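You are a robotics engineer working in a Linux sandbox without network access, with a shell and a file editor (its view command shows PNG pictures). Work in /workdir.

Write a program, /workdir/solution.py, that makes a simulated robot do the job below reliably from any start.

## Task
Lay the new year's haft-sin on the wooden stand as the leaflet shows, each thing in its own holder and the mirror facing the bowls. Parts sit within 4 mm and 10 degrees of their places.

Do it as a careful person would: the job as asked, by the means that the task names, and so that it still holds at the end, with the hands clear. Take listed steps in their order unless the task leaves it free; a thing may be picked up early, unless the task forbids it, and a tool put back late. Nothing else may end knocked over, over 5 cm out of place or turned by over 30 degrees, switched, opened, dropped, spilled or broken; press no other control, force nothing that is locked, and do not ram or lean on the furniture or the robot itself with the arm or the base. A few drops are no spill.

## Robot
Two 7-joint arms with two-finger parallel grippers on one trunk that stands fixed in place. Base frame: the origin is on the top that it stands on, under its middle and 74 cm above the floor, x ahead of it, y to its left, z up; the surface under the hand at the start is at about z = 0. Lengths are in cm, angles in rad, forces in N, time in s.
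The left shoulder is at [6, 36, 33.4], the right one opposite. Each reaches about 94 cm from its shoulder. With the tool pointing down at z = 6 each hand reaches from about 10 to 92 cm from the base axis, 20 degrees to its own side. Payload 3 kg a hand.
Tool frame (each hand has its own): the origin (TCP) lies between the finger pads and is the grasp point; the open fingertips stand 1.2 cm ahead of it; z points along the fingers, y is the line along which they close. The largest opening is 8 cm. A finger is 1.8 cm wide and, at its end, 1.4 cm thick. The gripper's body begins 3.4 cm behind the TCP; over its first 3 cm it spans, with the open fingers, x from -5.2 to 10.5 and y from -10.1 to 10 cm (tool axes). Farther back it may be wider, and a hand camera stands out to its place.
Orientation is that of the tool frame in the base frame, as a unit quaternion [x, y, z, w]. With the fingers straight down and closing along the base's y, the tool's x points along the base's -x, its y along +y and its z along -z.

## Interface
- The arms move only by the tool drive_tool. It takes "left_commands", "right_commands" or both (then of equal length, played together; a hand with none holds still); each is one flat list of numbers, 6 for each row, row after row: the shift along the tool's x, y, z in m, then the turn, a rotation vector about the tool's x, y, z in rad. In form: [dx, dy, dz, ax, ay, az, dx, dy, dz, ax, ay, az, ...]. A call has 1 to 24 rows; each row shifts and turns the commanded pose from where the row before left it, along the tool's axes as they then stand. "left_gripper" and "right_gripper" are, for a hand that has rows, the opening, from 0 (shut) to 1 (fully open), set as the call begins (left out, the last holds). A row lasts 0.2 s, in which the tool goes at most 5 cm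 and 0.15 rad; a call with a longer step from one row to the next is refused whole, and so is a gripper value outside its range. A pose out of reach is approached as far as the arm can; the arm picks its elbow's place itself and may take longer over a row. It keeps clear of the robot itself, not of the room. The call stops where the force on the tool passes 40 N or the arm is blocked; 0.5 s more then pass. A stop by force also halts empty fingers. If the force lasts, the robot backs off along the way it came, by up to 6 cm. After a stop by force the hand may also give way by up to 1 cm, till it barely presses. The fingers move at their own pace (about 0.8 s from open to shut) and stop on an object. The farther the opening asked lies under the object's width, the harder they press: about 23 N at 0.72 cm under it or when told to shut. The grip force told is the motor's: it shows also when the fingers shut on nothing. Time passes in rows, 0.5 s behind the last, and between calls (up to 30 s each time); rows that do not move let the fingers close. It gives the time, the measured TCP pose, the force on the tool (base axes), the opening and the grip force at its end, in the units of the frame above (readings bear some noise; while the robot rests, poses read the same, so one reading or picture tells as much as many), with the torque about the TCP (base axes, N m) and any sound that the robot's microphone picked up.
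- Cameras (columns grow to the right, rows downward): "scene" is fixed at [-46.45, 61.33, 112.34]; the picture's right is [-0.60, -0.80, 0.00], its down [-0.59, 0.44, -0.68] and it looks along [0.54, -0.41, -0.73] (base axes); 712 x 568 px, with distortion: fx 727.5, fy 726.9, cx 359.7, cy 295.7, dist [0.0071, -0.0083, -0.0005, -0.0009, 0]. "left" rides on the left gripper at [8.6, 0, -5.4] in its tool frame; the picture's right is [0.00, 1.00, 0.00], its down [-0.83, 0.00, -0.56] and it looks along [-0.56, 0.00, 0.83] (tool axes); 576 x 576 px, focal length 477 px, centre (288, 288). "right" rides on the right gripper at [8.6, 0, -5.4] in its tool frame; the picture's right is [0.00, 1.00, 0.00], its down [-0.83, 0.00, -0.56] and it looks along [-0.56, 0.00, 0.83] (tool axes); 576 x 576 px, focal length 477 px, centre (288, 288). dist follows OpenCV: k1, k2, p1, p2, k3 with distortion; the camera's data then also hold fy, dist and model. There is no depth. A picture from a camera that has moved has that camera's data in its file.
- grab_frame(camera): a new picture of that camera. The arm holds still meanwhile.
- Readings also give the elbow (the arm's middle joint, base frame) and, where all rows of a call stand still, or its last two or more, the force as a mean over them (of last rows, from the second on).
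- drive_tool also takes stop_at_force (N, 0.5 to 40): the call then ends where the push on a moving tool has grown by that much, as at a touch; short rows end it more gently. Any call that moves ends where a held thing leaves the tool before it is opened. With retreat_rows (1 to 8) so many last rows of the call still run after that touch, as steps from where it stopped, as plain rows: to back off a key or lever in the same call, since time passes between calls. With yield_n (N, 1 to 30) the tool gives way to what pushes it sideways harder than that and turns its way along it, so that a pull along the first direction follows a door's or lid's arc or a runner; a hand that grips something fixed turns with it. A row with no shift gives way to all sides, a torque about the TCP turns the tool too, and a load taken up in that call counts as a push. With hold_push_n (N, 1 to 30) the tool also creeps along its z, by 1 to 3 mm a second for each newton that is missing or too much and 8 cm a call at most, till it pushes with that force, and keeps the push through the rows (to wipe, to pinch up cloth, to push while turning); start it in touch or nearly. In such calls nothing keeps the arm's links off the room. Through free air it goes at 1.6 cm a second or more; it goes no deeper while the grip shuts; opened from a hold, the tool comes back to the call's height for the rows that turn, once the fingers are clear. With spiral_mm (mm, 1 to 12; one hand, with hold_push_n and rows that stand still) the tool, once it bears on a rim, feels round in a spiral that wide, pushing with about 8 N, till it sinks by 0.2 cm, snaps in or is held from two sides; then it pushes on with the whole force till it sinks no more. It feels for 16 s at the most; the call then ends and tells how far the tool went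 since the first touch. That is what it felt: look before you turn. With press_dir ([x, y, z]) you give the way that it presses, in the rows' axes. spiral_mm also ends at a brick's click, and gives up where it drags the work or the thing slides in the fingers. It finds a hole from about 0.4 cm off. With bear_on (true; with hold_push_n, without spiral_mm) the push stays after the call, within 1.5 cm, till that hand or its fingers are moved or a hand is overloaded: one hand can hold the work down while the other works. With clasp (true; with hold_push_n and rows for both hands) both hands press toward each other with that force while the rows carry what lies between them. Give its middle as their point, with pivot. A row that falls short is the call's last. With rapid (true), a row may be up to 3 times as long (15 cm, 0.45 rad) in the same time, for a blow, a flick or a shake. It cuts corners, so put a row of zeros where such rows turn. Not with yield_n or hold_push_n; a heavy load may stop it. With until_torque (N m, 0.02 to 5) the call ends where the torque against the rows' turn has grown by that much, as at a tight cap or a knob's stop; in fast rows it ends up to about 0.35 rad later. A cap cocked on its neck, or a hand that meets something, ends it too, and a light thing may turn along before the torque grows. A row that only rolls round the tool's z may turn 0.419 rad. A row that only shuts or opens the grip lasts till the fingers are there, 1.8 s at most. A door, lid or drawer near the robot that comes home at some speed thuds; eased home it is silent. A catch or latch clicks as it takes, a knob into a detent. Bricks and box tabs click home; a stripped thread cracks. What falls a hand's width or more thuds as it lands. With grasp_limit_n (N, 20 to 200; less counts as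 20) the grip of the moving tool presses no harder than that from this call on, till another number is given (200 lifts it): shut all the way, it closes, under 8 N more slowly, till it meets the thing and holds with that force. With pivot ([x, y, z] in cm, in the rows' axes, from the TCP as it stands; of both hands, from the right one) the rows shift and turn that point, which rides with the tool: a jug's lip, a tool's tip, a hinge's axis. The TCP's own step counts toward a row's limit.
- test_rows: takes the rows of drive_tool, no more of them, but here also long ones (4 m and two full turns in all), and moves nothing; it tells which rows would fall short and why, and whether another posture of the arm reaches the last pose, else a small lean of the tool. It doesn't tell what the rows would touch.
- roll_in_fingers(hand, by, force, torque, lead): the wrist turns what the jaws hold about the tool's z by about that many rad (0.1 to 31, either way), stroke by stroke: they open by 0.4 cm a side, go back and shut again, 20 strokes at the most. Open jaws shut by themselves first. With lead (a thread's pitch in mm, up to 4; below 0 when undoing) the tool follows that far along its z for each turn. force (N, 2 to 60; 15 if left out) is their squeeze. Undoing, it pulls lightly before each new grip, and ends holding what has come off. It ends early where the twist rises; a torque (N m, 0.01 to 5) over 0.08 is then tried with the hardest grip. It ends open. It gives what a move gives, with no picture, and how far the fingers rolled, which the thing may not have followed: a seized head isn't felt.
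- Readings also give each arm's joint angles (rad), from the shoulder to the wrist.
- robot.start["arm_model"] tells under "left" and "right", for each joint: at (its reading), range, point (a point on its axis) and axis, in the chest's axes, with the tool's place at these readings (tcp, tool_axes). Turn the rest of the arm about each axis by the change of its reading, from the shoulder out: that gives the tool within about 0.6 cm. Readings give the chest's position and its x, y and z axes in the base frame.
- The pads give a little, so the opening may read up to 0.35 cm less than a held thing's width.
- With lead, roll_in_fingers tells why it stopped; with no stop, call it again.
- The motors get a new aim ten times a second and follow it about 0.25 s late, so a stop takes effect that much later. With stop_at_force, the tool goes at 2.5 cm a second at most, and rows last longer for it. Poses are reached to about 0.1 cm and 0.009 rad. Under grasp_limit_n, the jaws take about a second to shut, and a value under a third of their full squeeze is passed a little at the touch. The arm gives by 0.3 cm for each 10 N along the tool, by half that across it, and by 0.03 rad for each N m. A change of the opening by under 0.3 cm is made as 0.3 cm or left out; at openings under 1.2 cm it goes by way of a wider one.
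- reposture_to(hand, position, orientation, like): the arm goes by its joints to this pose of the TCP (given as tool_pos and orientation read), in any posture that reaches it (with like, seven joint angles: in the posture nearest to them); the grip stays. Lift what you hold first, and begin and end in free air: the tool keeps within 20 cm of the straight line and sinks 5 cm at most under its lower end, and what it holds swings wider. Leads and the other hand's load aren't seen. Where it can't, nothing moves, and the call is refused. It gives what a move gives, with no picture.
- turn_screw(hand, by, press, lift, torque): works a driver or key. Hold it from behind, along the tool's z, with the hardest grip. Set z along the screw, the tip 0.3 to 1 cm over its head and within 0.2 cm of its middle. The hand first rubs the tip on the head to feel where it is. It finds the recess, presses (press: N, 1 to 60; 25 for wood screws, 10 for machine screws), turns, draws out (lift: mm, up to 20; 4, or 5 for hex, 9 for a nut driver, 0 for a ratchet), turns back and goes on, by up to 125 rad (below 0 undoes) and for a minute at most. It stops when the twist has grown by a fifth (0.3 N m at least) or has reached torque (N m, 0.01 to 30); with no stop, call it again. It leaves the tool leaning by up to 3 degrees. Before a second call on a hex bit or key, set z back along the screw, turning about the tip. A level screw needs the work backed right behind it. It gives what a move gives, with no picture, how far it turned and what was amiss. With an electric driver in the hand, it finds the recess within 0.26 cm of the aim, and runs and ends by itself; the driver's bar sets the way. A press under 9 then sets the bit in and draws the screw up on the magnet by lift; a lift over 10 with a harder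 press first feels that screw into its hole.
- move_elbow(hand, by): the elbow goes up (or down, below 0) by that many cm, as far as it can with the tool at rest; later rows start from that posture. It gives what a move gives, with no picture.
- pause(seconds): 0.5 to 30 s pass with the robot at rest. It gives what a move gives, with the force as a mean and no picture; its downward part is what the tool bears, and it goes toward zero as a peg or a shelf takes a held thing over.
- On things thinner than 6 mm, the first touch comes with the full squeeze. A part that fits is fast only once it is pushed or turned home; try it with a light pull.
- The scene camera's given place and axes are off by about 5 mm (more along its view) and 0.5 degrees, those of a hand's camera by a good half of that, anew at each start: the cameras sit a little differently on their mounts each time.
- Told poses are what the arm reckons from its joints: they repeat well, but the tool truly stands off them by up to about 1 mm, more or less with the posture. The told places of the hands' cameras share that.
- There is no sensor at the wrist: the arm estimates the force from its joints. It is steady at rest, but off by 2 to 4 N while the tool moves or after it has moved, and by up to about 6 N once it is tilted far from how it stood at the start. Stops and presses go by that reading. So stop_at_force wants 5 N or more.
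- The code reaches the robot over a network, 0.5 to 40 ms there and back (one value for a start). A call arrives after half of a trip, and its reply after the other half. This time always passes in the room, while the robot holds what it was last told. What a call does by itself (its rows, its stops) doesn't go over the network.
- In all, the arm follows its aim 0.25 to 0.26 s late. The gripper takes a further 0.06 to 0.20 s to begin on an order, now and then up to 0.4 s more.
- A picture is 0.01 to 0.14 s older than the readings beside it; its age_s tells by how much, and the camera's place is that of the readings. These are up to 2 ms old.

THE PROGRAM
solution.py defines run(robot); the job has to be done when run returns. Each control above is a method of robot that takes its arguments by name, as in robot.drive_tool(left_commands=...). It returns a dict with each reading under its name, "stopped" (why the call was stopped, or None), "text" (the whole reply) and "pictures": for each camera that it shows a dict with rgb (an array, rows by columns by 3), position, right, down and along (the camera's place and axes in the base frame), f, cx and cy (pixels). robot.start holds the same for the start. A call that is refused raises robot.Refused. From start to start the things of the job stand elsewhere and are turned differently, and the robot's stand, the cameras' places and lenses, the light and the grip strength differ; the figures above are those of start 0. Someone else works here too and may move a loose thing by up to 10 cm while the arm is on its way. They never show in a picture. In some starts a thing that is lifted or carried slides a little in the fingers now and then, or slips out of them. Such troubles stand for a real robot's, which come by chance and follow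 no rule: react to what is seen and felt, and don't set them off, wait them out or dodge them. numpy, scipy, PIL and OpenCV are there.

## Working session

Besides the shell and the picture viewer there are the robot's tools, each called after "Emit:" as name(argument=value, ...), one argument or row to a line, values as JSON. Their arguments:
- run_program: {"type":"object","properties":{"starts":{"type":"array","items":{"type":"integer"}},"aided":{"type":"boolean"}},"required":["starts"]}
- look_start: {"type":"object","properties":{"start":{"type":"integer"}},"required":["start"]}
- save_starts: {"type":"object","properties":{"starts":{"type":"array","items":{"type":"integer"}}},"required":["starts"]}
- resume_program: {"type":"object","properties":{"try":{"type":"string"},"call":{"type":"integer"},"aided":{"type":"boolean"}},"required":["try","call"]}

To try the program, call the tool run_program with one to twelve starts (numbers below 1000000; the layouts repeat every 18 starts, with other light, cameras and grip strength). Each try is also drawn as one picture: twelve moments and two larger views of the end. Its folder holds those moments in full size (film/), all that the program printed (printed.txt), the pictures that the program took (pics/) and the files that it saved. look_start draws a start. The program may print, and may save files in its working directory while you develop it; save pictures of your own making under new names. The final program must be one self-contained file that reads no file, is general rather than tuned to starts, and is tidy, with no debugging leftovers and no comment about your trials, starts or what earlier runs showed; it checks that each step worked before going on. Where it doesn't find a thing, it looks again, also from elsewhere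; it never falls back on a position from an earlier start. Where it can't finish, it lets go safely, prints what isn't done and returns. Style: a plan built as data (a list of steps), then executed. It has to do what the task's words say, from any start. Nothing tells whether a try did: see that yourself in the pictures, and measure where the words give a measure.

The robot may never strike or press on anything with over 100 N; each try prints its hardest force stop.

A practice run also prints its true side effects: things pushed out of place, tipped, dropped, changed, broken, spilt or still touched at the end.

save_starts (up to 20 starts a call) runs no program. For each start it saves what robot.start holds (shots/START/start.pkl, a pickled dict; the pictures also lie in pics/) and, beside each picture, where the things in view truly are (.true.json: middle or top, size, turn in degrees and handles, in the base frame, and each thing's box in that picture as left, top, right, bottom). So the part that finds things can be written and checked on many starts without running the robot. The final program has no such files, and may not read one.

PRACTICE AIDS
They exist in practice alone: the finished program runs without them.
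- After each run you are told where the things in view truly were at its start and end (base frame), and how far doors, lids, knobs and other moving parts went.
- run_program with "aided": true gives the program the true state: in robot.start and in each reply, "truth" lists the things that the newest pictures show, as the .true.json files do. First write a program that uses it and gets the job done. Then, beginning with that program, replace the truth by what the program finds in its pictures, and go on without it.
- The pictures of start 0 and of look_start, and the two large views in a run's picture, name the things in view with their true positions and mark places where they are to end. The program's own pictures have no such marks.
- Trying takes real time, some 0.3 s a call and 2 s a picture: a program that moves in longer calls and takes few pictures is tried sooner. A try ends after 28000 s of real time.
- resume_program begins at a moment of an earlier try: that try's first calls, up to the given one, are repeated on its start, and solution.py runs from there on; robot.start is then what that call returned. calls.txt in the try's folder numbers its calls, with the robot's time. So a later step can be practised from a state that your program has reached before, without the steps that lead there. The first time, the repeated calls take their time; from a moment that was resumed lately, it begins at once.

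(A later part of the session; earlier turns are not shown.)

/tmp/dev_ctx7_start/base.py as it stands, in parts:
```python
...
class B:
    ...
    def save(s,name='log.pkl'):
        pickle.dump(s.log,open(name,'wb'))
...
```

Emit:
run_program(
  starts=[212,213,214,215,216,217],
)

```text
start 212: the program ran to its end; ended at 924 s after 553 calls; force stops 0; side effects: none; picture: runs/045_start212/film.png
truly, at the start (base frame, cm): sumac bowl middle [14.3, 13.8, 2.3], turned -78.0 degrees; samanu bowl middle [54.0, 43.1, 2.0], turned 166.0 degrees; oleaster bowl middle [32.9, 31.3, 2.4], turned 158.0 degrees; vinegar bowl middle [30.2, -23.6, 1.8], turned 41.0 degrees; garlic bowl middle [17.4, -10.4, 2.9], turned -121.0 degrees; wheatgrass bowl middle [21.7, 39.2, 4.4], turned 58.0 degrees; small apple middle [55.4, 17.4, 2.6], turned 22.0 degrees; brass mirror middle [44.6, 42.0, 9.1], turned -87.0 degrees; red taper candle middle [41.3, 48.3, 6.3], turned -87.0 degrees; blue wooden egg middle [48.8, -3.3, 2.7], turned 13.0 degrees; red taper candle middle [42.0, 35.3, 6.3], turned -87.0 degrees; yellow wooden egg middle [50.0, -28.3, 2.7], turned 116.0 degrees; candle holder middle [42.8, 41.9, 1.4], turned -87.0 degrees; wooden stand middle [33.2, 5.0, 2.1], turned -90.0 degrees; leaflet middle [64.6, -19.7, 13.3], turned -88.0 degrees
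truly, at the end (base frame, cm): sumac bowl middle [27.5, 20.9, 4.1], turned -66.0 degrees; samanu bowl middle [26.7, 12.9, 3.8], turned -118.0 degrees; coin bowl middle [26.2, 4.9, 3.8], turned 0.0 degrees; oleaster bowl middle [26.7, -3.0, 4.2], turned -42.0 degrees; vinegar bowl middle [27.5, -11.1, 3.6], turned 37.0 degrees; garlic bowl middle [34.4, 13.6, 4.7], turned -61.0 degrees; wheatgrass bowl middle [34.1, 5.1, 6.2], turned -85.0 degrees; small apple middle [34.4, -3.6, 4.4], turned 18.0 degrees; brass mirror middle [41.2, 5.0, 10.1], turned -90.0 degrees; red taper candle middle [40.8, -6.5, 7.3], turned -160.0 degrees; blue wooden egg middle [34.9, 21.5, 4.5], turned 37.0 degrees; red taper candle middle [40.7, 16.5, 7.3], turned -111.0 degrees; yellow wooden egg middle [35.0, -11.5, 4.5], turned 36.0 degrees

start 213: the program ran to its end; ended at 808 s after 495 calls; force stops 0; side effects: none; picture: runs/045_start213/film.png
truly, at the start (base frame, cm): sumac bowl middle [10.9, -21.0, 2.3], turned 44.0 degrees; samanu bowl middle [31.1, 35.7, 2.0], turned -138.0 degrees; coin bowl middle [17.1, -45.8, 2.0], turned -99.0 degrees; oleaster bowl middle [11.4, 13.5, 2.4], turned -44.0 degrees; garlic bowl middle [32.4, -46.4, 2.9], turned 164.0 degrees; wheatgrass bowl middle [48.7, 38.5, 4.4], turned -36.0 degrees; small apple middle [56.4, 14.5, 2.6], turned 45.0 degrees; brass mirror middle [43.2, 20.7, 9.1], turned -103.0 degrees; red taper candle middle [41.7, 27.7, 6.3], turned -103.0 degrees; blue wooden egg middle [48.9, -37.0, 2.7], turned 50.0 degrees; red taper candle middle [38.8, 15.1, 6.3], turned -103.0 degrees; yellow wooden egg middle [49.1, -24.1, 2.7], turned -63.0 degrees; leaflet middle [64.4, -33.7, 13.3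], turned -89.0 degrees; candle holder middle [41.4, 21.1, 1.4], turned -103.0 degrees; wooden stand middle [33.2, -10.0, 2.1], turned -90.0 degrees
truly, at the end (base frame, cm): sumac bowl middle [27.5, 6.1, 4.1], turned 32.0 degrees; samanu bowl middle [26.7, -1.9, 3.8], turned 62.0 degrees; coin bowl middle [26.4, -10.1, 3.8], turned 82.0 degrees; oleaster bowl middle [26.8, -18.0, 4.2], turned -100.0 degrees; vinegar bowl middle [27.6, -25.9, 3.6], turned -139.0 degrees; garlic bowl middle [34.4, -1.5, 4.7], turned -12.0 degrees; wheatgrass bowl middle [34.2, -9.9, 6.2], turned -117.0 degrees; small apple middle [34.5, -18.4, 4.4], turned -39.0 degrees; brass mirror middle [41.2, -10.0, 10.1], turned -89.0 degrees; red taper candle middle [40.8, -21.5, 7.3], turned -140.0 degrees; blue wooden egg middle [35.0, 6.5, 4.5], turned 125.0 degrees; red taper candle middle [40.8, 1.5, 7.3], turned -113.0 degrees; yellow wooden egg middle [34.9, -26.5, 4.5], turned -158.0 degrees

start 214: the program ran to its end; ended at 1574 s after 992 calls; force stops 0; side effects: none; picture: runs/045_start214/film.png
truly, at the start (base frame, cm): sumac bowl middle [27.3, -45.6, 2.3], turned -44.0 degrees; samanu bowl middle [24.2, 36.9, 2.0], turned -87.0 degrees; coin bowl middle [16.7, -15.2, 2.0], turned 146.0 degrees; oleaster bowl middle [21.0, 25.2, 2.4], turned 93.0 degrees; vinegar bowl middle [25.5, -30.1, 1.8], turned 19.0 degrees; garlic bowl middle [42.7, -47.4, 2.9], turned 74.0 degrees; wheatgrass bowl middle [64.3, 21.1, 4.4], turned 115.0 degrees; small apple middle [52.5, 8.1, 2.6], turned -53.0 degrees; brass mirror middle [44.9, 32.4, 9.1], turned -92.0 degrees; red taper candle middle [42.1, 39.0, 6.3], turned -92.0 degrees; blue wooden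 egg middle [48.3, -9.7, 2.7], turned 154.0 degrees; red taper candle middle [41.7, 26.0, 6.3], turned -92.0 degrees; yellow wooden egg middle [50.5, -43.2, 2.7], turned 96.0 degrees; leaflet middle [65.6, -28.4, 13.3], turned -90.0 degrees; candle holder middle [43.1, 32.4, 1.4], turned -92.0 degrees; egg rest middle [43.0, -31.5, 1.0], turned -90.0 degrees
truly, at the end (base frame, cm): sumac bowl middle [27.5, 15.9, 4.1], turned -148.0 degrees; samanu bowl middle [26.9, 8.0, 3.8], turned 125.0 degrees; coin bowl middle [26.5, 0.1, 3.8], turned 143.0 degrees; oleaster bowl middle [26.8, -8.1, 4.2], turned -90.0 degrees; vinegar bowl middle [27.5, -16.1, 3.6], turned 100.0 degrees; garlic bowl middle [34.5, 8.4, 4.7], turned -61.0 degrees; wheatgrass bowl middle [34.2, 0.1, 6.2], turned -150.0 degrees; small apple middle [34.6, -8.6, 4.4], turned -140.0 degrees; brass mirror middle [41.2, 0.0, 10.1], turned -89.0 degrees; red taper candle middle [40.8, -11.5, 7.3], turned -147.0 degrees; blue wooden egg middle [35.0, 16.6, 4.5], turned -150.0 degrees; red taper candle middle [40.8, 11.5, 7.3], turned -99.0 degrees; yellow wooden egg middle [34.9, -16.4, 4.5], turned 154.0 degrees

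start 215: the program ran to its end; ended at 777 s after 484 calls; force stops 0; side effects: none; picture: runs/045_start215/film.png
truly, at the start (base frame, cm): samanu bowl middle [29.2, 19.1, 2.0], turned -112.0 degrees; coin bowl middle [26.3, -53.6, 2.0], turned -179.0 degrees; oleaster bowl middle [27.2, 31.7, 2.4], turned 77.0 degrees; vinegar bowl middle [22.9, -40.3, 1.8], turned 148.0 degrees; garlic bowl middle [16.0, -23.3, 2.9], turned 83.0 degrees; wheatgrass bowl middle [11.2, 7.0, 4.4], turned 28.0 degrees; small apple middle [37.6, 41.5, 2.6], turned 119.0 degrees; brass mirror middle [52.5, 13.8, 9.1], turned -96.0 degrees; red taper candle middle [50.1, 20.6, 6.3], turned -96.0 degrees; blue wooden egg middle [50.1, -23.0, 2.7], turned -8.0 degrees; red taper candle middle [48.9, 7.7, 6.3], turned -96.0 degrees; yellow wooden egg middle [44.6, -54.0, 2.7], turned -165.0 degrees; leaflet middle [64.7, -36.9, 13.3], turned -91.0 degrees; egg rest middle [43.0, -41.5, 1.0], turned -90.0 degrees; candle holder middle [50.7, 14.0, 1.4], turned -96.0 degrees; wooden stand middle [33.2, -10.0, 2.1], turned -90.0 degrees
truly, at the end (base frame, cm): sumac bowl middle [27.6, 6.1, 4.1], turned -95.0 degrees; samanu bowl middle [26.9, -2.0, 3.8], turned -115.0 degrees; coin bowl middle [26.4, -10.1, 3.8], turned -25.0 degrees; oleaster bowl middle [26.8, -17.9, 4.2], turned -114.0 degrees; vinegar bowl middle [27.5, -26.0, 3.6], turned 124.0 degrees; garlic bowl middle [34.6, -1.5, 4.7], turned 170.0 degrees; wheatgrass bowl middle [34.3, -10.0, 6.2], turned 148.0 degrees; small apple middle [34.6, -18.5, 4.4], turned -9.0 degrees; brass mirror middle [41.2, -10.0, 10.1], turned -90.0 degrees; red taper candle middle [40.8, -21.5, 7.3], turned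 -164.0 degrees; blue wooden egg middle [35.0, 6.5, 4.5], turned 56.0 degrees; red taper candle middle [40.8, 1.5, 7.3], turned -107.0 degrees; yellow wooden egg middle [35.0, -26.6, 4.5], turned -122.0 degrees

start 216: the program ran to its end; ended at 887 s after 524 calls; force stops 0; side effects: none; picture: runs/045_start216/film.png
truly, at the start (base frame, cm): sumac bowl middle [16.3, -22.8, 2.3], turned -127.0 degrees; samanu bowl middle [30.3, 47.8, 2.0], turned -42.0 degrees; coin bowl middle [23.1, -37.1, 2.0], turned 31.0 degrees; oleaster bowl middle [53.4, 34.6, 2.4], turned -94.0 degrees; vinegar bowl middle [12.2, 6.7, 1.8], turned 22.0 degrees; garlic bowl middle [28.0, -18.9, 2.9], turned -2.0 degrees; wheatgrass bowl middle [56.0, 17.1, 4.4], turned 66.0 degrees; small apple middle [17.6, 51.6, 2.6], turned 153.0 degrees; brass mirror middle [43.4, 42.4, 9.1], turned -100.0 degrees; red taper candle middle [41.6, 49.4, 6.3], turned -100.0 degrees; blue wooden egg middle [40.5, -33.9, 2.7], turned 58.0 degrees; red taper candle middle [39.3, 36.6, 6.3], turned -100.0 degrees; yellow wooden egg middle [30.4, -29.0, 2.7], turned 10.0 degrees; leaflet middle [61.2, -17.0, 13.3], turned -81.0 degrees; candle holder middle [41.6, 42.7, 1.4], turned -100.0 degrees; wooden stand middle [33.2, 10.0, 2.1], turned -90.0 degrees
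truly, at the end (base frame, cm): sumac bowl middle [27.5, 26.1, 4.1], turned -103.0 degrees; samanu bowl middle [26.8, 17.9, 3.8], turned -101.0 degrees; coin bowl middle [26.4, 10.0, 3.8], turned -144.0 degrees; oleaster bowl middle [26.7, 1.9, 4.2], turned 86.0 degrees; vinegar bowl middle [27.4, -6.0, 3.6], turned -17.0 degrees; garlic bowl middle [34.6, 18.5, 4.7], turned 121.0 degrees; wheatgrass bowl middle [34.2, 10.0, 6.2], turned -152.0 degrees; small apple middle [34.4, 1.4, 4.4], turned -30.0 degrees; brass mirror middle [41.2, 9.9, 10.1], turned -90.0 degrees; red taper candle middle [40.8, -1.5, 7.3], turned 144.0 degrees; blue wooden egg middle [35.0, 26.5, 4.5], turned 66.0 degrees; red taper candle middle [40.8, 21.5, 7.3], turned -123.0 degrees; yellow wooden egg middle [35.0, -6.6, 4.5], turned 18.0 degrees

start 217: the program ran to its end; ended at 824 s after 489 calls; force stops 0; side effects: none; picture: runs/045_start217/film.png
truly, at the start (base frame, cm): sumac bowl middle [35.7, -37.8, 2.3], turned 8.0 degrees; coin bowl middle [15.0, -50.7, 2.0], turned 41.0 degrees; oleaster bowl middle [54.3, -5.5, 2.4], turned 155.0 degrees; vinegar bowl middle [45.7, -57.4, 1.8], turned 76.0 degrees; garlic bowl middle [21.4, -38.4, 2.9], turned -179.0 degrees; wheatgrass bowl middle [15.4, 2.8, 4.4], turned 23.0 degrees; small apple middle [25.4, 40.1, 2.6], turned -170.0 degrees; brass mirror middle [42.6, 23.8, 9.1], turned -65.0 degrees; red taper candle middle [37.2, 28.5, 6.3], turned -65.0 degrees; blue wooden egg middle [48.7, -16.5, 2.7], turned 69.0 degrees; red taper candle middle [42.6, 16.7, 6.3], turned -65.0 degrees; yellow wooden egg middle [44.8, -44.6, 3.3], turned -97.0 degrees; leaflet middle [65.7, -44.6, 13.3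], turned -91.0 degrees; egg rest middle [45.3, -40.8, 1.0], turned -97.0 degrees; candle holder middle [40.9, 23.1, 1.4], turned -65.0 degrees; wooden stand middle [33.2, -10.0, 2.1], turned -90.0 degrees
truly, at the end (base frame, cm): oleaster bowl middle [26.8, -18.1, 4.2], turned 19.0 degrees; vinegar bowl middle [27.4, -26.0, 3.6], turned 81.0 degrees; wheatgrass bowl middle [34.1, -10.0, 6.2], turned 139.0 degrees; small apple middle [34.4, -18.5, 4.4], turned -35.0 degrees; yellow wooden egg middle [35.0, -26.6, 4.5], turned -41.0 degrees
```

```bash
cd /workdir; cmp solution.py dev/hs.py && echo same; for d in runs/045_*; do echo "== $d: $(cat $d/printed.txt)"; done; python3 - <<'E'
from PIL import Image
import glob
W=Image.new('RGB',(576*3,576))
fs=sorted(glob.glob('runs/045_start217/pics/*.png'))
fs=[fs[-5],fs[-3],fs[-1]]
print(fs)
for i,f in enumerate(fs): W.paste(Image.open(f).convert('RGB'),(i*576,0))
W.save('dev/a.png')
E
grep -n '"pause"' solution.py
python3 - <<'E'
import glob
for d in sorted(glob.glob('/workdir/runs/04[345]_start*')):
    L=[l.split() for l in open(d+'/calls.txt') if l[0].isdigit()]
    ev=[(a[0],a[1]) for a,b in zip(L,L[1:]) if a[3]=='pause' and b[3]!='grab_frame']
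    extra=set(' '.join(a[4:]) for a in L if len(a)>4)
    print(d[-12:],len(L),ev,list(extra)[:4])
E
```

```text
same
== runs/045_start212: 
== runs/045_start213: 
== runs/045_start214: 
== runs/045_start215: 
== runs/045_start216: 
== runs/045_start217: 
['runs/045_start217/pics/521_right.png', 'runs/045_start217/pics/529_right.png', 'runs/045_start217/pics/535_right.png']
1881:    arm.call("pause", seconds=0.5)
2046:            arm.call("pause", seconds=1)
043_start200 591 [] []
043_start201 539 [] []
043_start202 502 [] []
043_start203 509 [] []
043_start204 685 [('172', '270.1'), ('335', '539.9')] []
043_start205 512 [] []
044_start206 534 [] []
044_start207 630 [] []
044_start208 480 [] []
044_start209 675 [('159', '241.8')] []
044_start210 514 [] []
044_start211 736 [] []
045_start212 553 [] []
045_start213 495 [] []
045_start214 992 [] []
045_start215 484 [] []
045_start216 524 [] []
045_start217 489 [] []
```

View /workdir/dev/a.png

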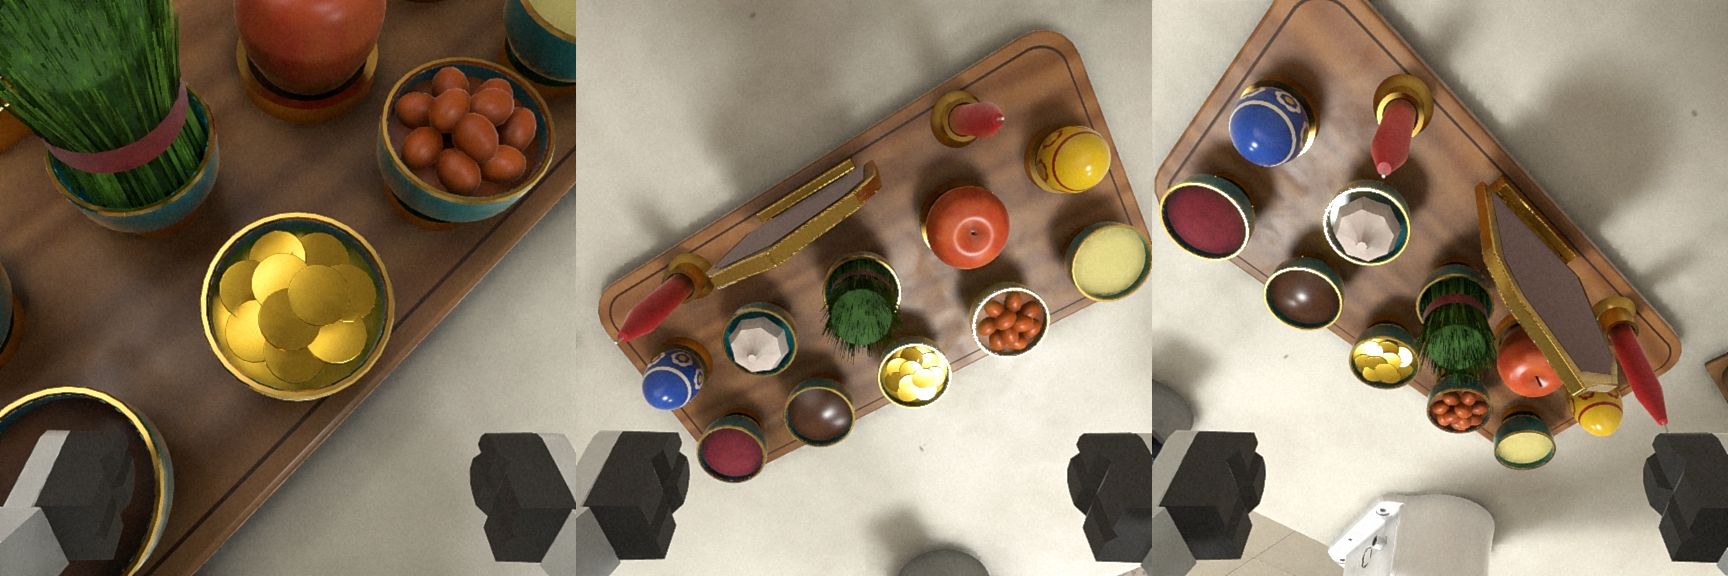

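```bash
cd /workdir && python3 - <<'E'
import glob
ab={'drive_tool':'d','reposture_to':'R','pause':'p','grab_frame':'G','test_rows':'t'}
for d in ('043_start204','044_start207','044_start209','044_start211','045_start214'):
    L=[l.split() for l in open('runs/'+d+'/calls.txt') if l[0].isdigit()]
    s=''.join(ab.get(a[3],'?') for a in L).replace('pG','G_')
    print(d)
    for i in range(0,len(s),150): print('  ',i+1,s[i:i+150])
E
ls runs/043_start204/pics | grep png | sed -n 1,200p | tr '\n' ' ' | sed 's/.png//g'
```

```text
043_start204
   1 ddRRRRRG_RG_RG_RG_RRRG_RG_RG_RG_RRG_RG_RG_RG_RRRRRRG_RG_RG_RG_RtG_ddG_ddddddRRRG_G_ddddRRRRdddG_ddRRRRRtG_ddG_ddddddG_dddRdddG_ddRRRRtG_ddG_ddddddG_dd
   151 ddddG_ddRRtG_ddG_ddddpdddddddRG_RG_dRG_RG_dRG_dRG_dRRRRG_dRG_RRRG_RG_RG_RtG_ddG_dddddddRRRG_G_dddddRRRdddG_ddRtG_ddG_ddddddG_ddddddG_ddRtG_ddG_ddddddd
   301 G_ddddddG_ddRG_RG_RG_RtG_ddG_dddddpddRG_RG_dRG_RG_dRG_dRG_dRRRG_dRG_RG_dRG_dRG_dRG_dRG_dRRRG_RG_RG_RRRRRtG_ddG_ddddddddddddddRG_dRG_RG_dRG_dRG_dRG_RG_
   451 RG_RRRRtG_ddG_ddddddG_ddddddG_ddRtG_ddG_ddddddG_ddddddG_ddRtG_ddG_ddddddG_ddddddG_ddRtG_ddG_ddddddG_ddddddG_ddRRtG_ddG_dddddddG_ddddddG_ddRRRRtG_ddG_d
   601 dRRRRG_RG_dRG_RG_dRRRG_dRG_RG_dRG_dRG_dRtG_ddG_ddddddG_ddddddG_ddRRRRG_RG_dRG_RG_dRRR
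044_start207
   1 ddRRRRRG_RG_RG_RG_RRRG_RG_RG_RG_RRG_RG_RG_RG_RRRRRRG_RG_RG_RG_RtG_ddG_ddddddRRRG_G_ddddRRRRdddG_ddRtG_ddG_ddddddG_ddddddG_ddRtG_ddG_ddddddG_ddddddG_dd
   151 RRtG_ddG_dddddddRRRG_G_dddddRRRdddG_ddRtG_ddG_dddddddG_ddddddG_ddRRRRRtG_ddG_ddRRRRRG_RG_dRG_RG_RdRG_dRG_RdRRG_dRRG_RRRG_RG_RRG_dRRG_dRG_dRRRRRtG_ddG_
   301 ddddddG_ddddddG_ddRRRRRRRtG_ddG_dddddddRRG_RG_dRG_RG_dRG_dRG_dRRRRRG_RG_RG_RG_RRRRRRRRRRRG_RRRG_RG_RG_RRRtG_ddG_dddddddG_dddRdddG_ddRRRRRRRtG_ddG_dddd
   451 ddG_ddddddG_ddRRRRRRtG_ddG_ddddddG_ddddddG_ddRRRRRtG_ddG_ddddddG_ddddddG_ddRRtG_ddG_ddddddG_dddddddG_ddRtG_ddG_ddddddG_ddddddG_ddRRRRRRtG_ddG_ddddddG_
   601 ddddRdddG_RddRG_RG_dRG_RG_dRRR
044_start209
   1 ddRRRRRRG_RG_RG_RG_RRRG_RG_RG_RG_RG_RG_RRG_RG_RRRRRG_RG_RG_RRRRRG_dRG_RG_dRG_RRRtG_ddG_ddddddRRG_G_ddddRRdddG_RddRtG_ddG_ddddddG_dddRdddG_ddRRRRRRRtG_
   151 ddG_ddddpddddddddRG_RG_dRG_RRRG_dRG_RRRG_RG_RRRG_dRG_RdRG_RG_RG_RRtG_ddG_ddddddG_dddddRRRG_G_ddddRRRdddG_ddRtG_ddG_dddddddRRRG_G_ddddRRRdddG_ddRtG_ddG
   301 _dddddddddddddRRRRtG_ddG_dddddddG_dddRdddG_ddRRRRtG_ddG_ddddddddG_ddddddG_ddRG_RG_RG_RtG_ddG_ddddddG_ddddddG_ddRtG_ddG_dddddddG_ddddddG_ddRtG_ddG_dddd
   451 ddG_ddddddG_ddRRRRRtG_ddG_ddddddG_ddddddG_ddRRRtG_ddG_ddddddG_ddddRdddG_ddRRRRtG_ddG_ddddddG_ddddddG_ddRRRRRtG_ddG_ddddddddddddddRRRRRtG_ddG_ddddddG_d
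   601 dddddG_ddRRRRRG_RG_dRG_RG_RG_RG_RG_RG_RG_RG_RG_RG_RG_RG_RG_RG_RG_RG_RG_RRRR
044_start211
   1 ddRRRRRRG_RG_RG_RG_RRRG_RG_RG_RG_RRG_RG_RG_RG_RRRRRRG_RG_RG_RG_RG_dRRRRRRG_RRRRRtG_ddG_ddddddRRRG_G_ddddRRRRdddG_ddRtG_RRRRRRG_dRG_RRRRRtG_ddG_ddddddG
   151 _dddRdddG_RddRtG_ddG_dddddddG_dddddRRRG_G_ddddddRG_dRRRG_G_dddddRRRG_dRRRG_G_dddddRRRG_dRRRG_G_dddddRRRG_dRRRG_G_dddddRRRG_dRRRG_G_dddddRRRG_dRRRG_G_d
   301 ddRRRRdddG_ddRRRRRG_RG_RG_RRRRRtG_ddG_dddddddRRRG_G_ddddRRRdddG_ddRRtG_ddG_dddddddG_ddddddG_ddRtG_ddG_ddddddG_ddddddG_ddRG_RG_RG_RtG_ddG_ddddddG_ddddd
   451 dG_ddRRRRRtG_ddG_ddddddG_ddddddG_ddRRtG_ddG_ddddddG_ddddddG_ddRtG_ddG_ddddddG_ddddddG_ddRRRRRRRtG_ddG_ddddddG_dddddddG_ddRRtG_ddG_ddRG_RG_RG_RG_dRG_dR
   601 RRG_RRRRRG_dRG_dRG_dRG_RG_RRG_RG_RG_RG_RG_RG_RtG_ddG_dddddddG_dddddddG_ddRRtG_ddG_dddddddG_dddddddG_ddRG_RG_RG_RG_dRG_RG_RG_RG_RG_RG_RRR
045_start214
   1 ddRRRRRRRG_RRG_RRG_RRG_RRRG_RG_RG_RG_RRG_RG_RG_RG_RRRRG_RRG_RRG_RRG_RRRG_dRG_RRRtG_ddG_ddddddRRRRRG_G_ddddRRRRRdddG_ddRRRRG_RG_RG_RRG_dRG_RRG_RG_RG_RR
   151 G_RG_RG_RRtG_ddG_RddRG_dRG_RG_dRG_dRRRRG_dRG_dRG_RG_RRRG_dRG_dRG_dRG_RG_dRG_RG_RG_RG_RG_RG_RG_RtG_ddG_ddRG_dRG_RG_dRG_dRRRRG_dRG_RdRG_RG_RRRG_dRG_dRG_
   301 dRG_RG_dRG_RG_RG_RG_RG_RG_RG_RtG_ddG_ddRG_dRG_RG_dRG_dRRRRG_dRG_RdRG_RG_RRRG_dRG_dRG_dRG_RG_dRG_RG_RG_RG_RG_RG_RG_RtG_ddG_ddRG_dRG_RG_dRG_dRRRRG_dRG_d
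   451 RG_RG_RRRG_dRG_dRG_dRG_RG_dRG_RG_RG_RG_RG_RG_RG_RtG_ddG_ddddddRRRRRG_G_ddddRRRRRdddG_ddRtG_ddG_ddddddG_ddddddG_ddRRRRRtG_ddG_ddddddG_ddddddG_ddRtG_ddG
   601 _ddddddddRRG_G_dddddRRdddG_RddRtG_ddG_ddddddG_dddRdddG_ddRRRRtG_ddG_dddddddG_ddddddG_ddRRRRRG_RG_RG_RRRRtG_ddG_ddddddG_ddddddG_ddRtG_RG_dRG_dRtG_ddG_d
   751 dddddG_ddddddG_ddRRRRRtG_ddG_dddddddG_ddddddG_ddRRRtG_ddG_ddddddddG_ddddddG_ddRRRRRRRtG_ddG_ddddddG_ddddddG_ddRRRRRRRtG_ddG_dddddddG_ddddddG_ddRRRRRRt
   901 G_ddG_ddddddG_dddddddG_ddRRRRG_RG_RRRG_dRRRG_dRRRRG_RG_RG_RG_RG_RG_RG_RG_RG_RRRRG_RG_RG_RRRR
000_left 000_right 000_scene 012_left 015_left 019_left 022_left 029_right 032_right 036_right 039_right 044_right 048_right 051_right 055_right 065_left 069_left 073_left 076_left 081_left 085_left 100_right 102_left 118_left 130_right 134_right 143_right 154_right 164_left 168_left 177_left 186_left 194_left 198_left 215_left 218_left 222_left 226_left 230_left 235_left 242_right 247_right 252_left 255_left 259_left 263_left 267_left 280_right 282_left 296_left 303_left 307_left 316_left 324_left 331_left 335_left 344_left 353_left 358_left 361_left 364_left 369_left 373_left 384_left 388_left 392_left 395_left 399_left 403_left 410_right 414_right 417_right 421_right 425_right 430_right 434_right 440_left 443_left 447_left 455_right 459_right 477_right 481_right 485_right 489_right 493_right 497_right 500_right 503_right 511_left 515_left 523_left 532_left 538_left 542_left 550_left 559_left 565_left 569_left 577_left 585_left 592_left 596_left 604_left 612_left 619_left 624_left 633_left 641_left 650_right 654_right 663_left 666_left 670_left 673_left 679_right 683_right 687_right 691_right 695_right 700_right 704_right 712_right 721_right 729_left 732_left 736_left 739_left 
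```

View /workdir/runs/045_start214/film.png

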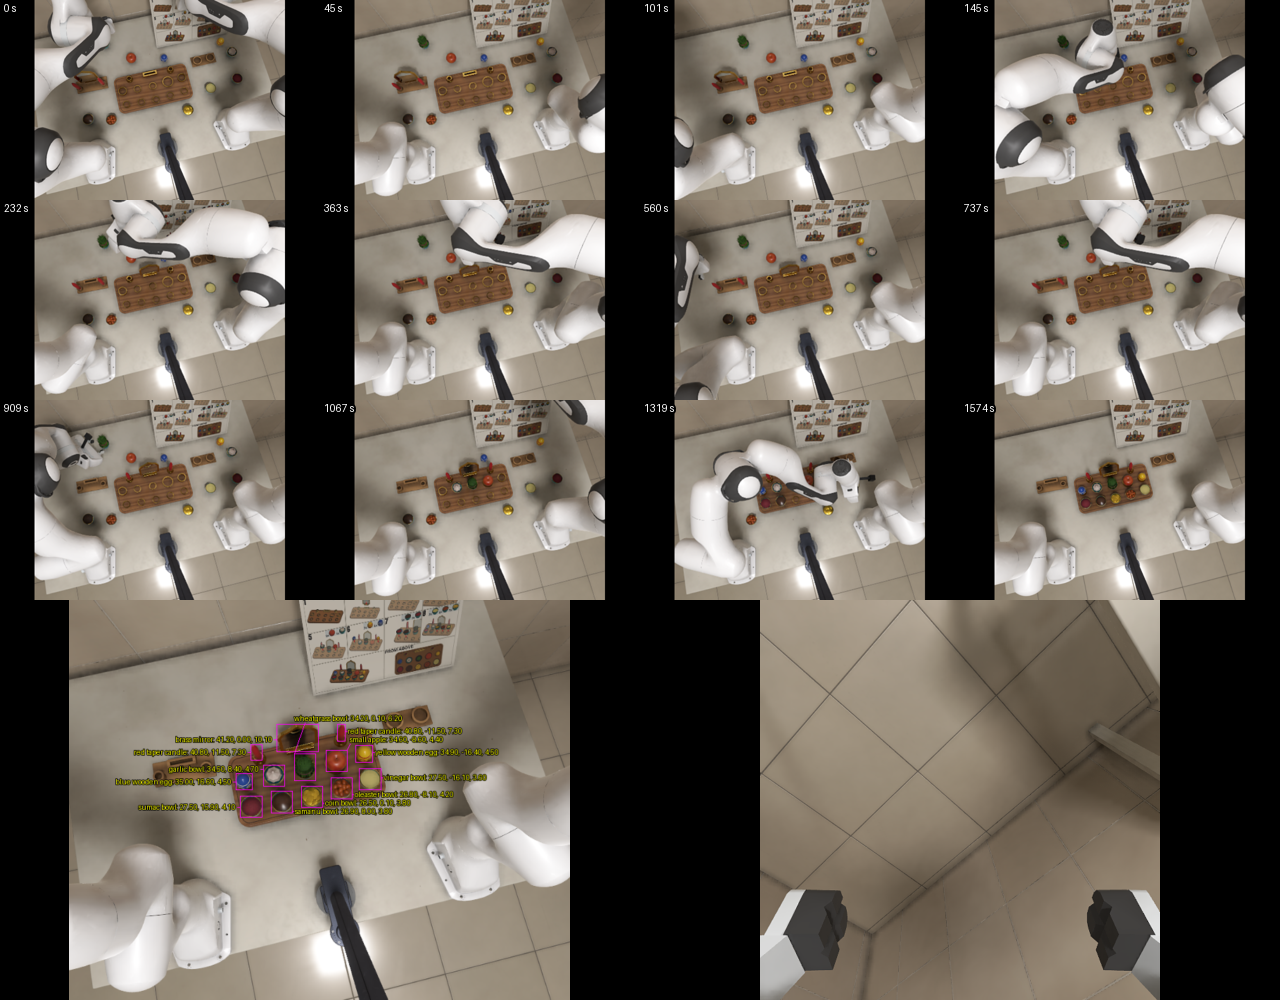

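```bash
cd /workdir && cat > dev/t_at.py <<'E'
import sys,glob
from PIL import Image, ImageDraw
def pics(run):
    L=[l.split() for l in open(f'/workdir/runs/{run}/calls.txt') if l[0].isdigit()]
    g=[int(a[0]) for a in L if a[3]=='grab_frame']
    fs=sorted(glob.glob(f'/workdir/runs/{run}/pics/*.png'),key=lambda f:int(f.split('/')[-1].split('_')[0]))[3:]
    assert len(fs)==len(g),(len(fs),len(g))
    return dict(zip(g,fs))
if __name__=='__main__':
    items=[a.split(':') for a in sys.argv[1:]]
    n=len(items); cols=min(4,n); S=420
    W=Image.new('RGB',(S*cols,S*((n+cols-1)//cols)))
    for i,(run,c) in enumerate(items):
        P=pics(run); k=min(P,key=lambda g:abs(g-int(c)))
        im=Image.open(P[k]).convert('RGB').resize((S,S)); ImageDraw.Draw(im).text((4,4),f'{run[-3:]} call {k} '+P[k].split('/')[-1],fill='red')
        W.paste(im,((i%cols)*S,(i//cols)*S)); print(run,k,P[k].split('/')[-1])
    W.save('/workdir/dev/a.png')
E
python3 dev/t_at.py 045_start214:164 045_start214:168 045_start214:253 045_start214:339 045_start214:425 045_start214:505 044_start207:230 044_start211:582; cat dev/p4_find.py | sed -n 1,400p | grep -n "def \|class "; grep -n "def remeasured" -A28 dev/hs.py; grep -n "def there" -B2 -A8 dev/hs.py
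```

```text
045_start214 163 194_right.png
045_start214 167 198_right.png
045_start214 252 290_right.png
045_start214 337 381_right.png
045_start214 427 475_right.png
045_start214 506 557_right.png
044_start207 227 265_right.png
044_start211 580 635_left.png
3:def likely_frames(views, masks, kind, count):
33:def resemblance(views, masks, kind, frames):
47:def likeness(view, thing):
63:def measured(views, thing, things, spread, pivot=None):
75:def filled_otherwise(views, bowl):
81:def remeasured(views, thing, things, across):
89:def axial(thing):
94:def contained(view, thing):
103:def stem_direction(views, apple):
116:def shows_back(views, mirror):
123:def faced(views, thing):
135:def grounded(frame, things):
142:def hiding(views, things):
147:def sightings(views, name, things):
171:def find(views, names, things, least=FOUND):
183:def glimpses(views, name, things):
210:def find_anyhow(views, name, things):
212:    def refined(guess, size):
215:    def worth(seen):
1063:def remeasured(views, thing, things, across):
1064-    """The thing where it rests, if it is no farther than this from where it was thought to be."""
1065-    if lies(thing.frame):
1066-        return measured(views, thing, things, (across, across, 0, 0, 0.03, 0.1), axial(thing))
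1067-    swaying = {"mirror": (0, 0.07, 0.05), "candle": (0.02, 0.02, 0)}.get(thing.name, (0, 0, 0))
1068-    return measured(views, thing, things, (across, across, 0, *swaying))
1069-
1070-
1071-def axial(thing):
1072-    """A level frame in the middle of a thing, with x the way that it is tilted."""
1073-    return pose(thing.middle, azimuth(thing.frame) * UP)
1074-
1075-
1076-def contained(view, thing):
1077-    """One if the thing's colour ends at its outline, down to zero if it goes on all round."""
1078-    if not thing.kind.round or len(thing.kind.marks) > 1:
1079-        return 1.0
1080-    points, normals = view.outline(thing.frame, [thing.kind.hull])
1081-    outside = view.project(moved(thing.frame, points)) + 3 * normals
1082-    return np.clip(1.1 - 2 * sample(view.colour(*thing.kind.marks), outside).mean(), 0, 1)
1083-
1084-
1085-def stem_direction(views, apple):
1086-    """The way from an apple's middle to the thin dark line of its stem, and how clearly that shows."""
1087-    ways = directions(4000)
1088-    darkness, count = 0, 0.5
1089-    for view in views:
1090-        size = 2 * int(0.3 * view.focal / view.depth(apple.middle)) + 1
1091-        lines = cv2.morphologyEx(view.log[..., 0], cv2.MORPH_BLACKHAT, np.ones((size, size))) * view.mask()
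431-
432-    @property
433:    def there(self):
434-        """Whether a look for it where it was showed it; in a shadow its outline alone will do."""
435-        return self.quality > FOUND or self.agreed > 0.65
436-
437-    def solids(self):
438-        return [solid.at(self.frame) for solid in self.kind.solids]
439-
440-
441-class Trouble(Exception):
```

View /workdir/dev/a.png

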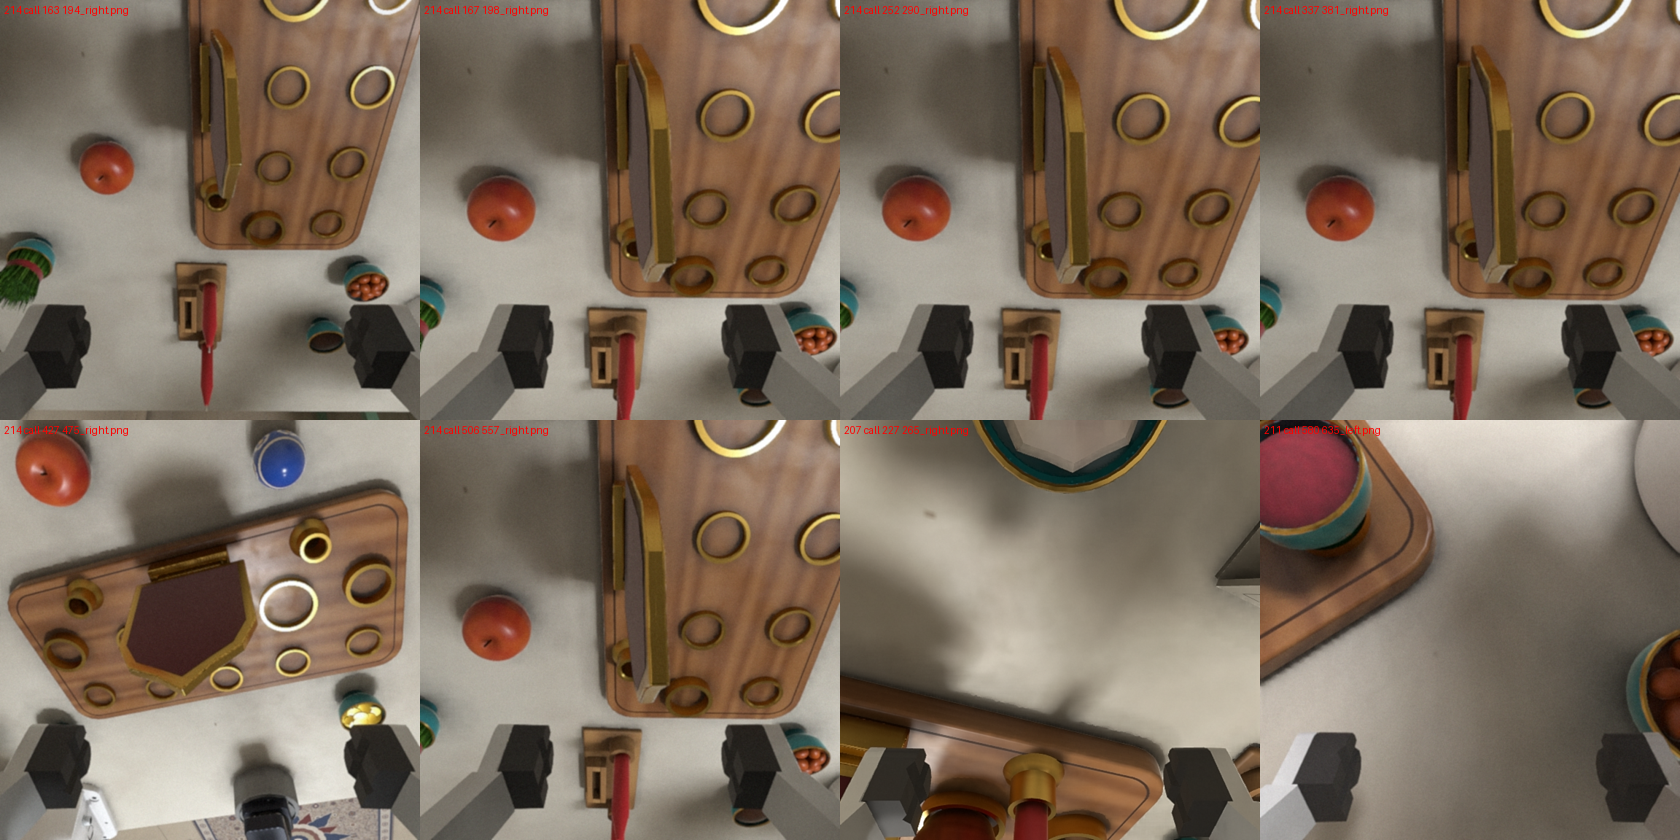

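```bash
cd /workdir/dev && cat devlib.py | head -80; sed -n 1,100p p4_find.py
```

```text
import pickle,sys,glob,cv2,numpy as np,time
sys.path.insert(0,'/workdir/dev')
import hs
from hs import *
from dump import load,sheet
np.set_printoptions(precision=2,suppress=True,linewidth=170)
NAMES={'sumac bowl':'sumac','samanu bowl':'samanu','coin bowl':'coins','oleaster bowl':'oleaster','vinegar bowl':'vinegar','garlic bowl':'garlic','wheatgrass bowl':'wheatgrass','small apple':'apple','brass mirror':'mirror','red taper candle':'candle','blue wooden egg':'blue egg','yellow wooden egg':'yellow egg','leaflet':'leaflet','candle holder':'rack','egg rest':'egg rest','wooden stand':'stand'}
class FakeArm:
    def __init__(s,side,tool,pic):
        s.side=side; s.gap=8.0; s.camera_fix=np.eye(4); s.camera_mount=np.linalg.inv(tool)@camera_frame(pic); s.white=np.full(3,5.2,"f4")
def views_of(s):
    L=load(s); arms={}; V=[]
    for v in L:
        if v['side'] not in arms: arms[v['side']]=FakeArm(v['side'],v['tool'],v['pic'])
        w=View(arms[v['side']],v['pic']); w.rgb=v['pic']['rgb']; w.tag=v['tag']; w.truth=v['truth']; V.append(w)
    T=[]
    for v in L:
        for x in v['truth']:
            if not any(x['name']==t['name'] and np.allclose(x['centre'],t['centre'],atol=.5) for t in T): T.append(x)
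    return arms,V,pickle.load(open("/workdir/dev/lay.pkl","rb"))[s%18]
def draw(v,items,scale=1,crop=None,mask=None):
    im=v.rgb.astype("u1")
    if mask is not None: im[mask<.5]//=2
    im=cv2.resize(im,None,fx=scale,fy=scale,interpolation=cv2.INTER_CUBIC); allp=[]
    for frame,shapes in items:
        p,n=v.contours(frame,shapes) if isinstance(shapes,Kind) else v.outline(frame,shapes,3); uv=(v.project(moved(frame,p))+.5)*scale-.5; allp.append(uv)
        for u in uv:
            if abs(u).max()<5000: cv2.circle(im,(int(round(u[0])),int(round(u[1]))),0 if scale<2 else 1,(255,0,255),-1)
    if crop:
        uv=np.vstack(allp); c=(uv.min(0)+uv.max(0))/2
        im=cv2.getRectSubPix(im,(crop,crop),(float(int(c[0])),float(int(c[1]))))
    return im
def vec(F): return np.r_[F[:3,3],Rotation.from_matrix(F[:3,:3]).as_rotvec()/DEG]
def true_frame(t):
    n=NAMES[t['name']]; F=pose((t['centre'][0],t['centre'][1],t['foot_top_z'][0]),(0,0,(t['yaw']+90)*DEG if not KINDS[n].round else 0))
    if n=='leaflet': F=F@pose((-9.65,0,0))
    return F
def calibrated(s):
    FX=pickle.load(open('/workdir/dev/fx.pkl','rb')); arms,V,T=views_of(s)
    for side in arms: arms[side].camera_fix=FX[s,side]
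    return arms,V,pickle.load(open("/workdir/dev/lay.pkl","rb"))[s%18]
def old_views(run):
    B=pickle.load(open(f'/workdir/runs/{run}_start12/log.pkl','rb')); fx=np.load('/workdir/dev/ba1.npy'); out=[]
    for b in B:
        if b['cam']=='scene': out.append(None); continue
        st=b['st']; side=b['cam']; tool=pose(st[side+'_tool_pos'],Rotation.from_quat(st[side+'_orientation']).as_rotvec())
        a=FakeArm(side,tool,b['pic']); f=fx[:6] if side=='right' else fx[6:12]; a.camera_fix=pose(f[:3],f[3:]); a.gap=st[side+'_finger_gap']
        out.append(View(a,b['pic']))
    return out
def run_views(run,only=None):
    L=pickle.load(open(sorted(glob.glob(f'/workdir/runs/{run}*/views.pkl'),key=len)[0],'rb')); V=[]; white={}
    for i,v in enumerate(L):
        if only is not None and i not in only and i>8: V.append(None); continue
        if v['pic']['rgb'].ndim<3: v['pic']['rgb']=cv2.imdecode(v['pic']['rgb'],1)
        a=FakeArm(v['side'],np.eye(4),v['pic']); a.camera_mount=v['mount']; a.camera_fix=v['fix']; a.gap=v['gap']; a.white=white.get(v['side'],a.white)
        w=View(a,v['pic']); w.rgb=v['pic']['rgb']; white[v['side']]=a.white; w.d=v; w.truth=v['truth']; w.things=[Thing(n,f,1,1,h) for n,f,h in v['things']]; V.append(w)
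    return V
def show_fits(V,idx,cols=3,scale=1,out='a.png',only=None,pick=slice(None)):
    sheet([draw(V[i],[(f[3],KINDS[f[1]]) for f in V[i].d['fits'] if only is None or f[1]==only][pick],scale) for i in idx],cols,1,out)
def case_views(c):
    V=[]; white={}
    for v in c['views']:
        pic=dict(v['pic']); 
        if pic['rgb'].ndim<3: pic['rgb']=cv2.imdecode(pic['rgb'],1)
        a=FakeArm(v['side'],np.eye(4),pic); a.camera_mount=v['mount']; a.camera_fix=v['fix']; a.gap=v['gap']; a.white=white.get(v['side'],a.white)
        w=View(a,pic); w.rgb=pic['rgb']; white[v['side']]=a.white; w.d=v; w.truth=v['truth']; w.things=[Thing(n,f,1,1,h) for n,f,h in v['things']]; V.append(w)
    return V
def crop_at(v,p,size=110,scale=1.6,im=None):
    u=v.project(np.array(p,float)); return cv2.resize(cv2.getRectSubPix(v.rgb if im is None else im,(size,size),(float(u[0]),float(u[1]))),None,fx=scale,fy=scale,interpolation=cv2.INTER_CUBIC)
def survey_views(run):
    L=pickle.load(open(f'/workdir/dev/sv/{run}.pkl','rb')); V=case_views(dict(views=L))
    n=next(i for i,v in enumerate(V) if len(v.things)>1); n=min(n,16)
    fix={s:[w for w in V if w.arm.side==s][-1].arm.camera_fix for s in('left','right')}
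    for v in V: v.arm.camera_fix=fix[v.arm.side]
    T=[]
    for x in [x for v in V[:n] for x in v.truth]:
        if not any(x['name']==t['name'] and np.allclose(x['centre'],t['centre'],atol=.5) for t in T): T.append(x)
    return V[:n],V[-1].things,T
SURVEYS=[f.split('/')[-1][:-4] for f in sorted(glob.glob('/workdir/dev/sv/*.pkl'))]
# ------------------------------------------------------------------------------ finding things

def likely_frames(views, masks, kind, count):
    """The places on the table where the kind's colours match best."""
    shares = {}
    for colour, points in kind.marks.items():
        for z in np.unique(points[:, 2]):
            hits = 0
            for view, mask in zip(views, masks):
                known = mask * view.telling(colour)
                hits = hits + view.laid_flat(np.dstack([view.colour(colour) * known, known]), z)
            shares[colour, z] = (hits[..., 0] + 0.03) / (hits[..., 1] + 0.1)
    headings = [0.0] if kind.round else np.arange(-180, 180, 5) * DEG
    scores = np.ones((len(headings), *MAP_CELLS), np.float32)
    for score, yaw in zip(scores, headings):
        for colour, points in kind.marks.items():
            cells = np.rint(moved(pose(turn=(0, 0, yaw)), points)[:, :2] / CELL).astype(int)
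            share = sum(np.roll(shares[colour, z], -cell, (0, 1)) for cell, z in zip(cells, points[:, 2]))
            score *= (share / len(points)) ** (1 / len(kind.marks))
    best = scores.max(0)
    standing_out = cv2.GaussianBlur(best, (0, 0), 1) - 0.6 * cv2.GaussianBlur(best, (0, 0), 4 / CELL)
    frames = []
    for _ in range(count):
        row, column = np.unravel_index(np.argmax(standing_out), MAP_CELLS)
        if standing_out[row, column] < 0.15:
            break
        place = (MAP_CORNER[0] + row * CELL, MAP_CORNER[1] + column * CELL, 0)
        frames.append(pose(place, (0, 0, headings[np.argmax(scores[:, row, column])])))
        cv2.circle(standing_out, (int(column), int(row)), int(3 / CELL), 0, -1)
    return frames


def resemblance(views, masks, kind, frames):
    """For each frame, how well the skin lies on its colours and those end with it; 0.5 if it is hidden."""
    hits, total = 0, 1e-3
    for view, mask in zip(views, masks):
        for colour, (points, normals) in kind.skin.items():
            patches = cv2.morphologyEx(view.colour(colour), cv2.MORPH_CLOSE, np.ones((5, 5)))
            facing = view.facing(frames, points, normals)
            on, beside = (points, facing > 0.2, 1), (points + 0.5 * normals, abs(facing) < 0.2, -1)
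            for places, counted, sign in on, beside:
                votes = sample((patches - 0.5) * mask, view.project(moved(frames, places)))
                hits, total = hits + sign * (votes * counted).sum(-1), total + counted.sum(-1)
    return 0.5 + hits / total


def likeness(view, thing):
    """How well the thing's marks bear it out, or its skin if it is seen from the side: 0 to 1."""
    kind, shares = thing.kind, []
    if kind.skin and (lies(thing.frame) or view.frame[2, 3] < thing.middle[2] + 10):
        return min(1.0, 1.4 * resemblance([view], [view.mask()], kind, thing.frame))
    for colour, points in kind.marks.items():
        pixels = view.project(moved(thing.frame, points))
        known = sample(view.mask() * view.telling(colour), pixels) > 0.99
        if known.mean() < 0.3:
            return 0.0
        shares.append(min(1.0, 1.2 * sample(view.colour(colour), pixels)[known].mean()))
    rough = np.abs(np.diff(sample(view.brightness, pixels)[known])).mean()
    unlike = max(0.0, kind.rough[0] - rough, rough - kind.rough[1])
    return np.prod(shares) ** (1 / len(shares)) / (1 + (unlike / 0.04) ** 2)


def measured(views, thing, things, spread, pivot=None):
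    """The thing as its outline in the views places it."""
    masks = [view.mask_for(thing, things) for view in views]
    fit = fit_outline(views, masks, thing.kind, thing.frame, spread, pivot)
    seen = replace(thing, frame=fit.frame, agreed=fit.agreed)
    alike = max(likeness(view, seen) for view in views)
    seen.quality = alike * min(1.0, fit.agreed / thing.kind.crisp) * min(1.0, fit.seen / 0.35)
    if alike < HINT and fit.agreed > 0.6 and thing.kind.footed and filled_otherwise(views, seen):
        seen.agreed = 0.0
    return seen


def filled_otherwise(views, bowl):
    """Whether a bowl clearly shows the filling of another kind."""
    return any(likeness(view, replace(bowl, name=name)) > 0.7
               for view in views for name, kind in KINDS.items() if kind.footed)


def remeasured(views, thing, things, across):
    """The thing where it rests, if it is no farther than this from where it was thought to be."""
    if lies(thing.frame):
        return measured(views, thing, things, (across, across, 0, 0, 0.03, 0.1), axial(thing))
    swaying = {"mirror": (0, 0.07, 0.05), "candle": (0.02, 0.02, 0)}.get(thing.name, (0, 0, 0))
    return measured(views, thing, things, (across, across, 0, *swaying))


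def axial(thing):
    """A level frame in the middle of a thing, with x the way that it is tilted."""
    return pose(thing.middle, azimuth(thing.frame) * UP)


def contained(view, thing):
    """One if the thing's colour ends at its outline, down to zero if it goes on all round."""
    if not thing.kind.round or len(thing.kind.marks) > 1:
        return 1.0
    points, normals = view.outline(thing.frame, [thing.kind.hull])
    outside = view.project(moved(thing.frame, points)) + 3 * normals
    return np.clip(1.1 - 2 * sample(view.colour(*thing.kind.marks), outside).mean(), 0, 1)
```

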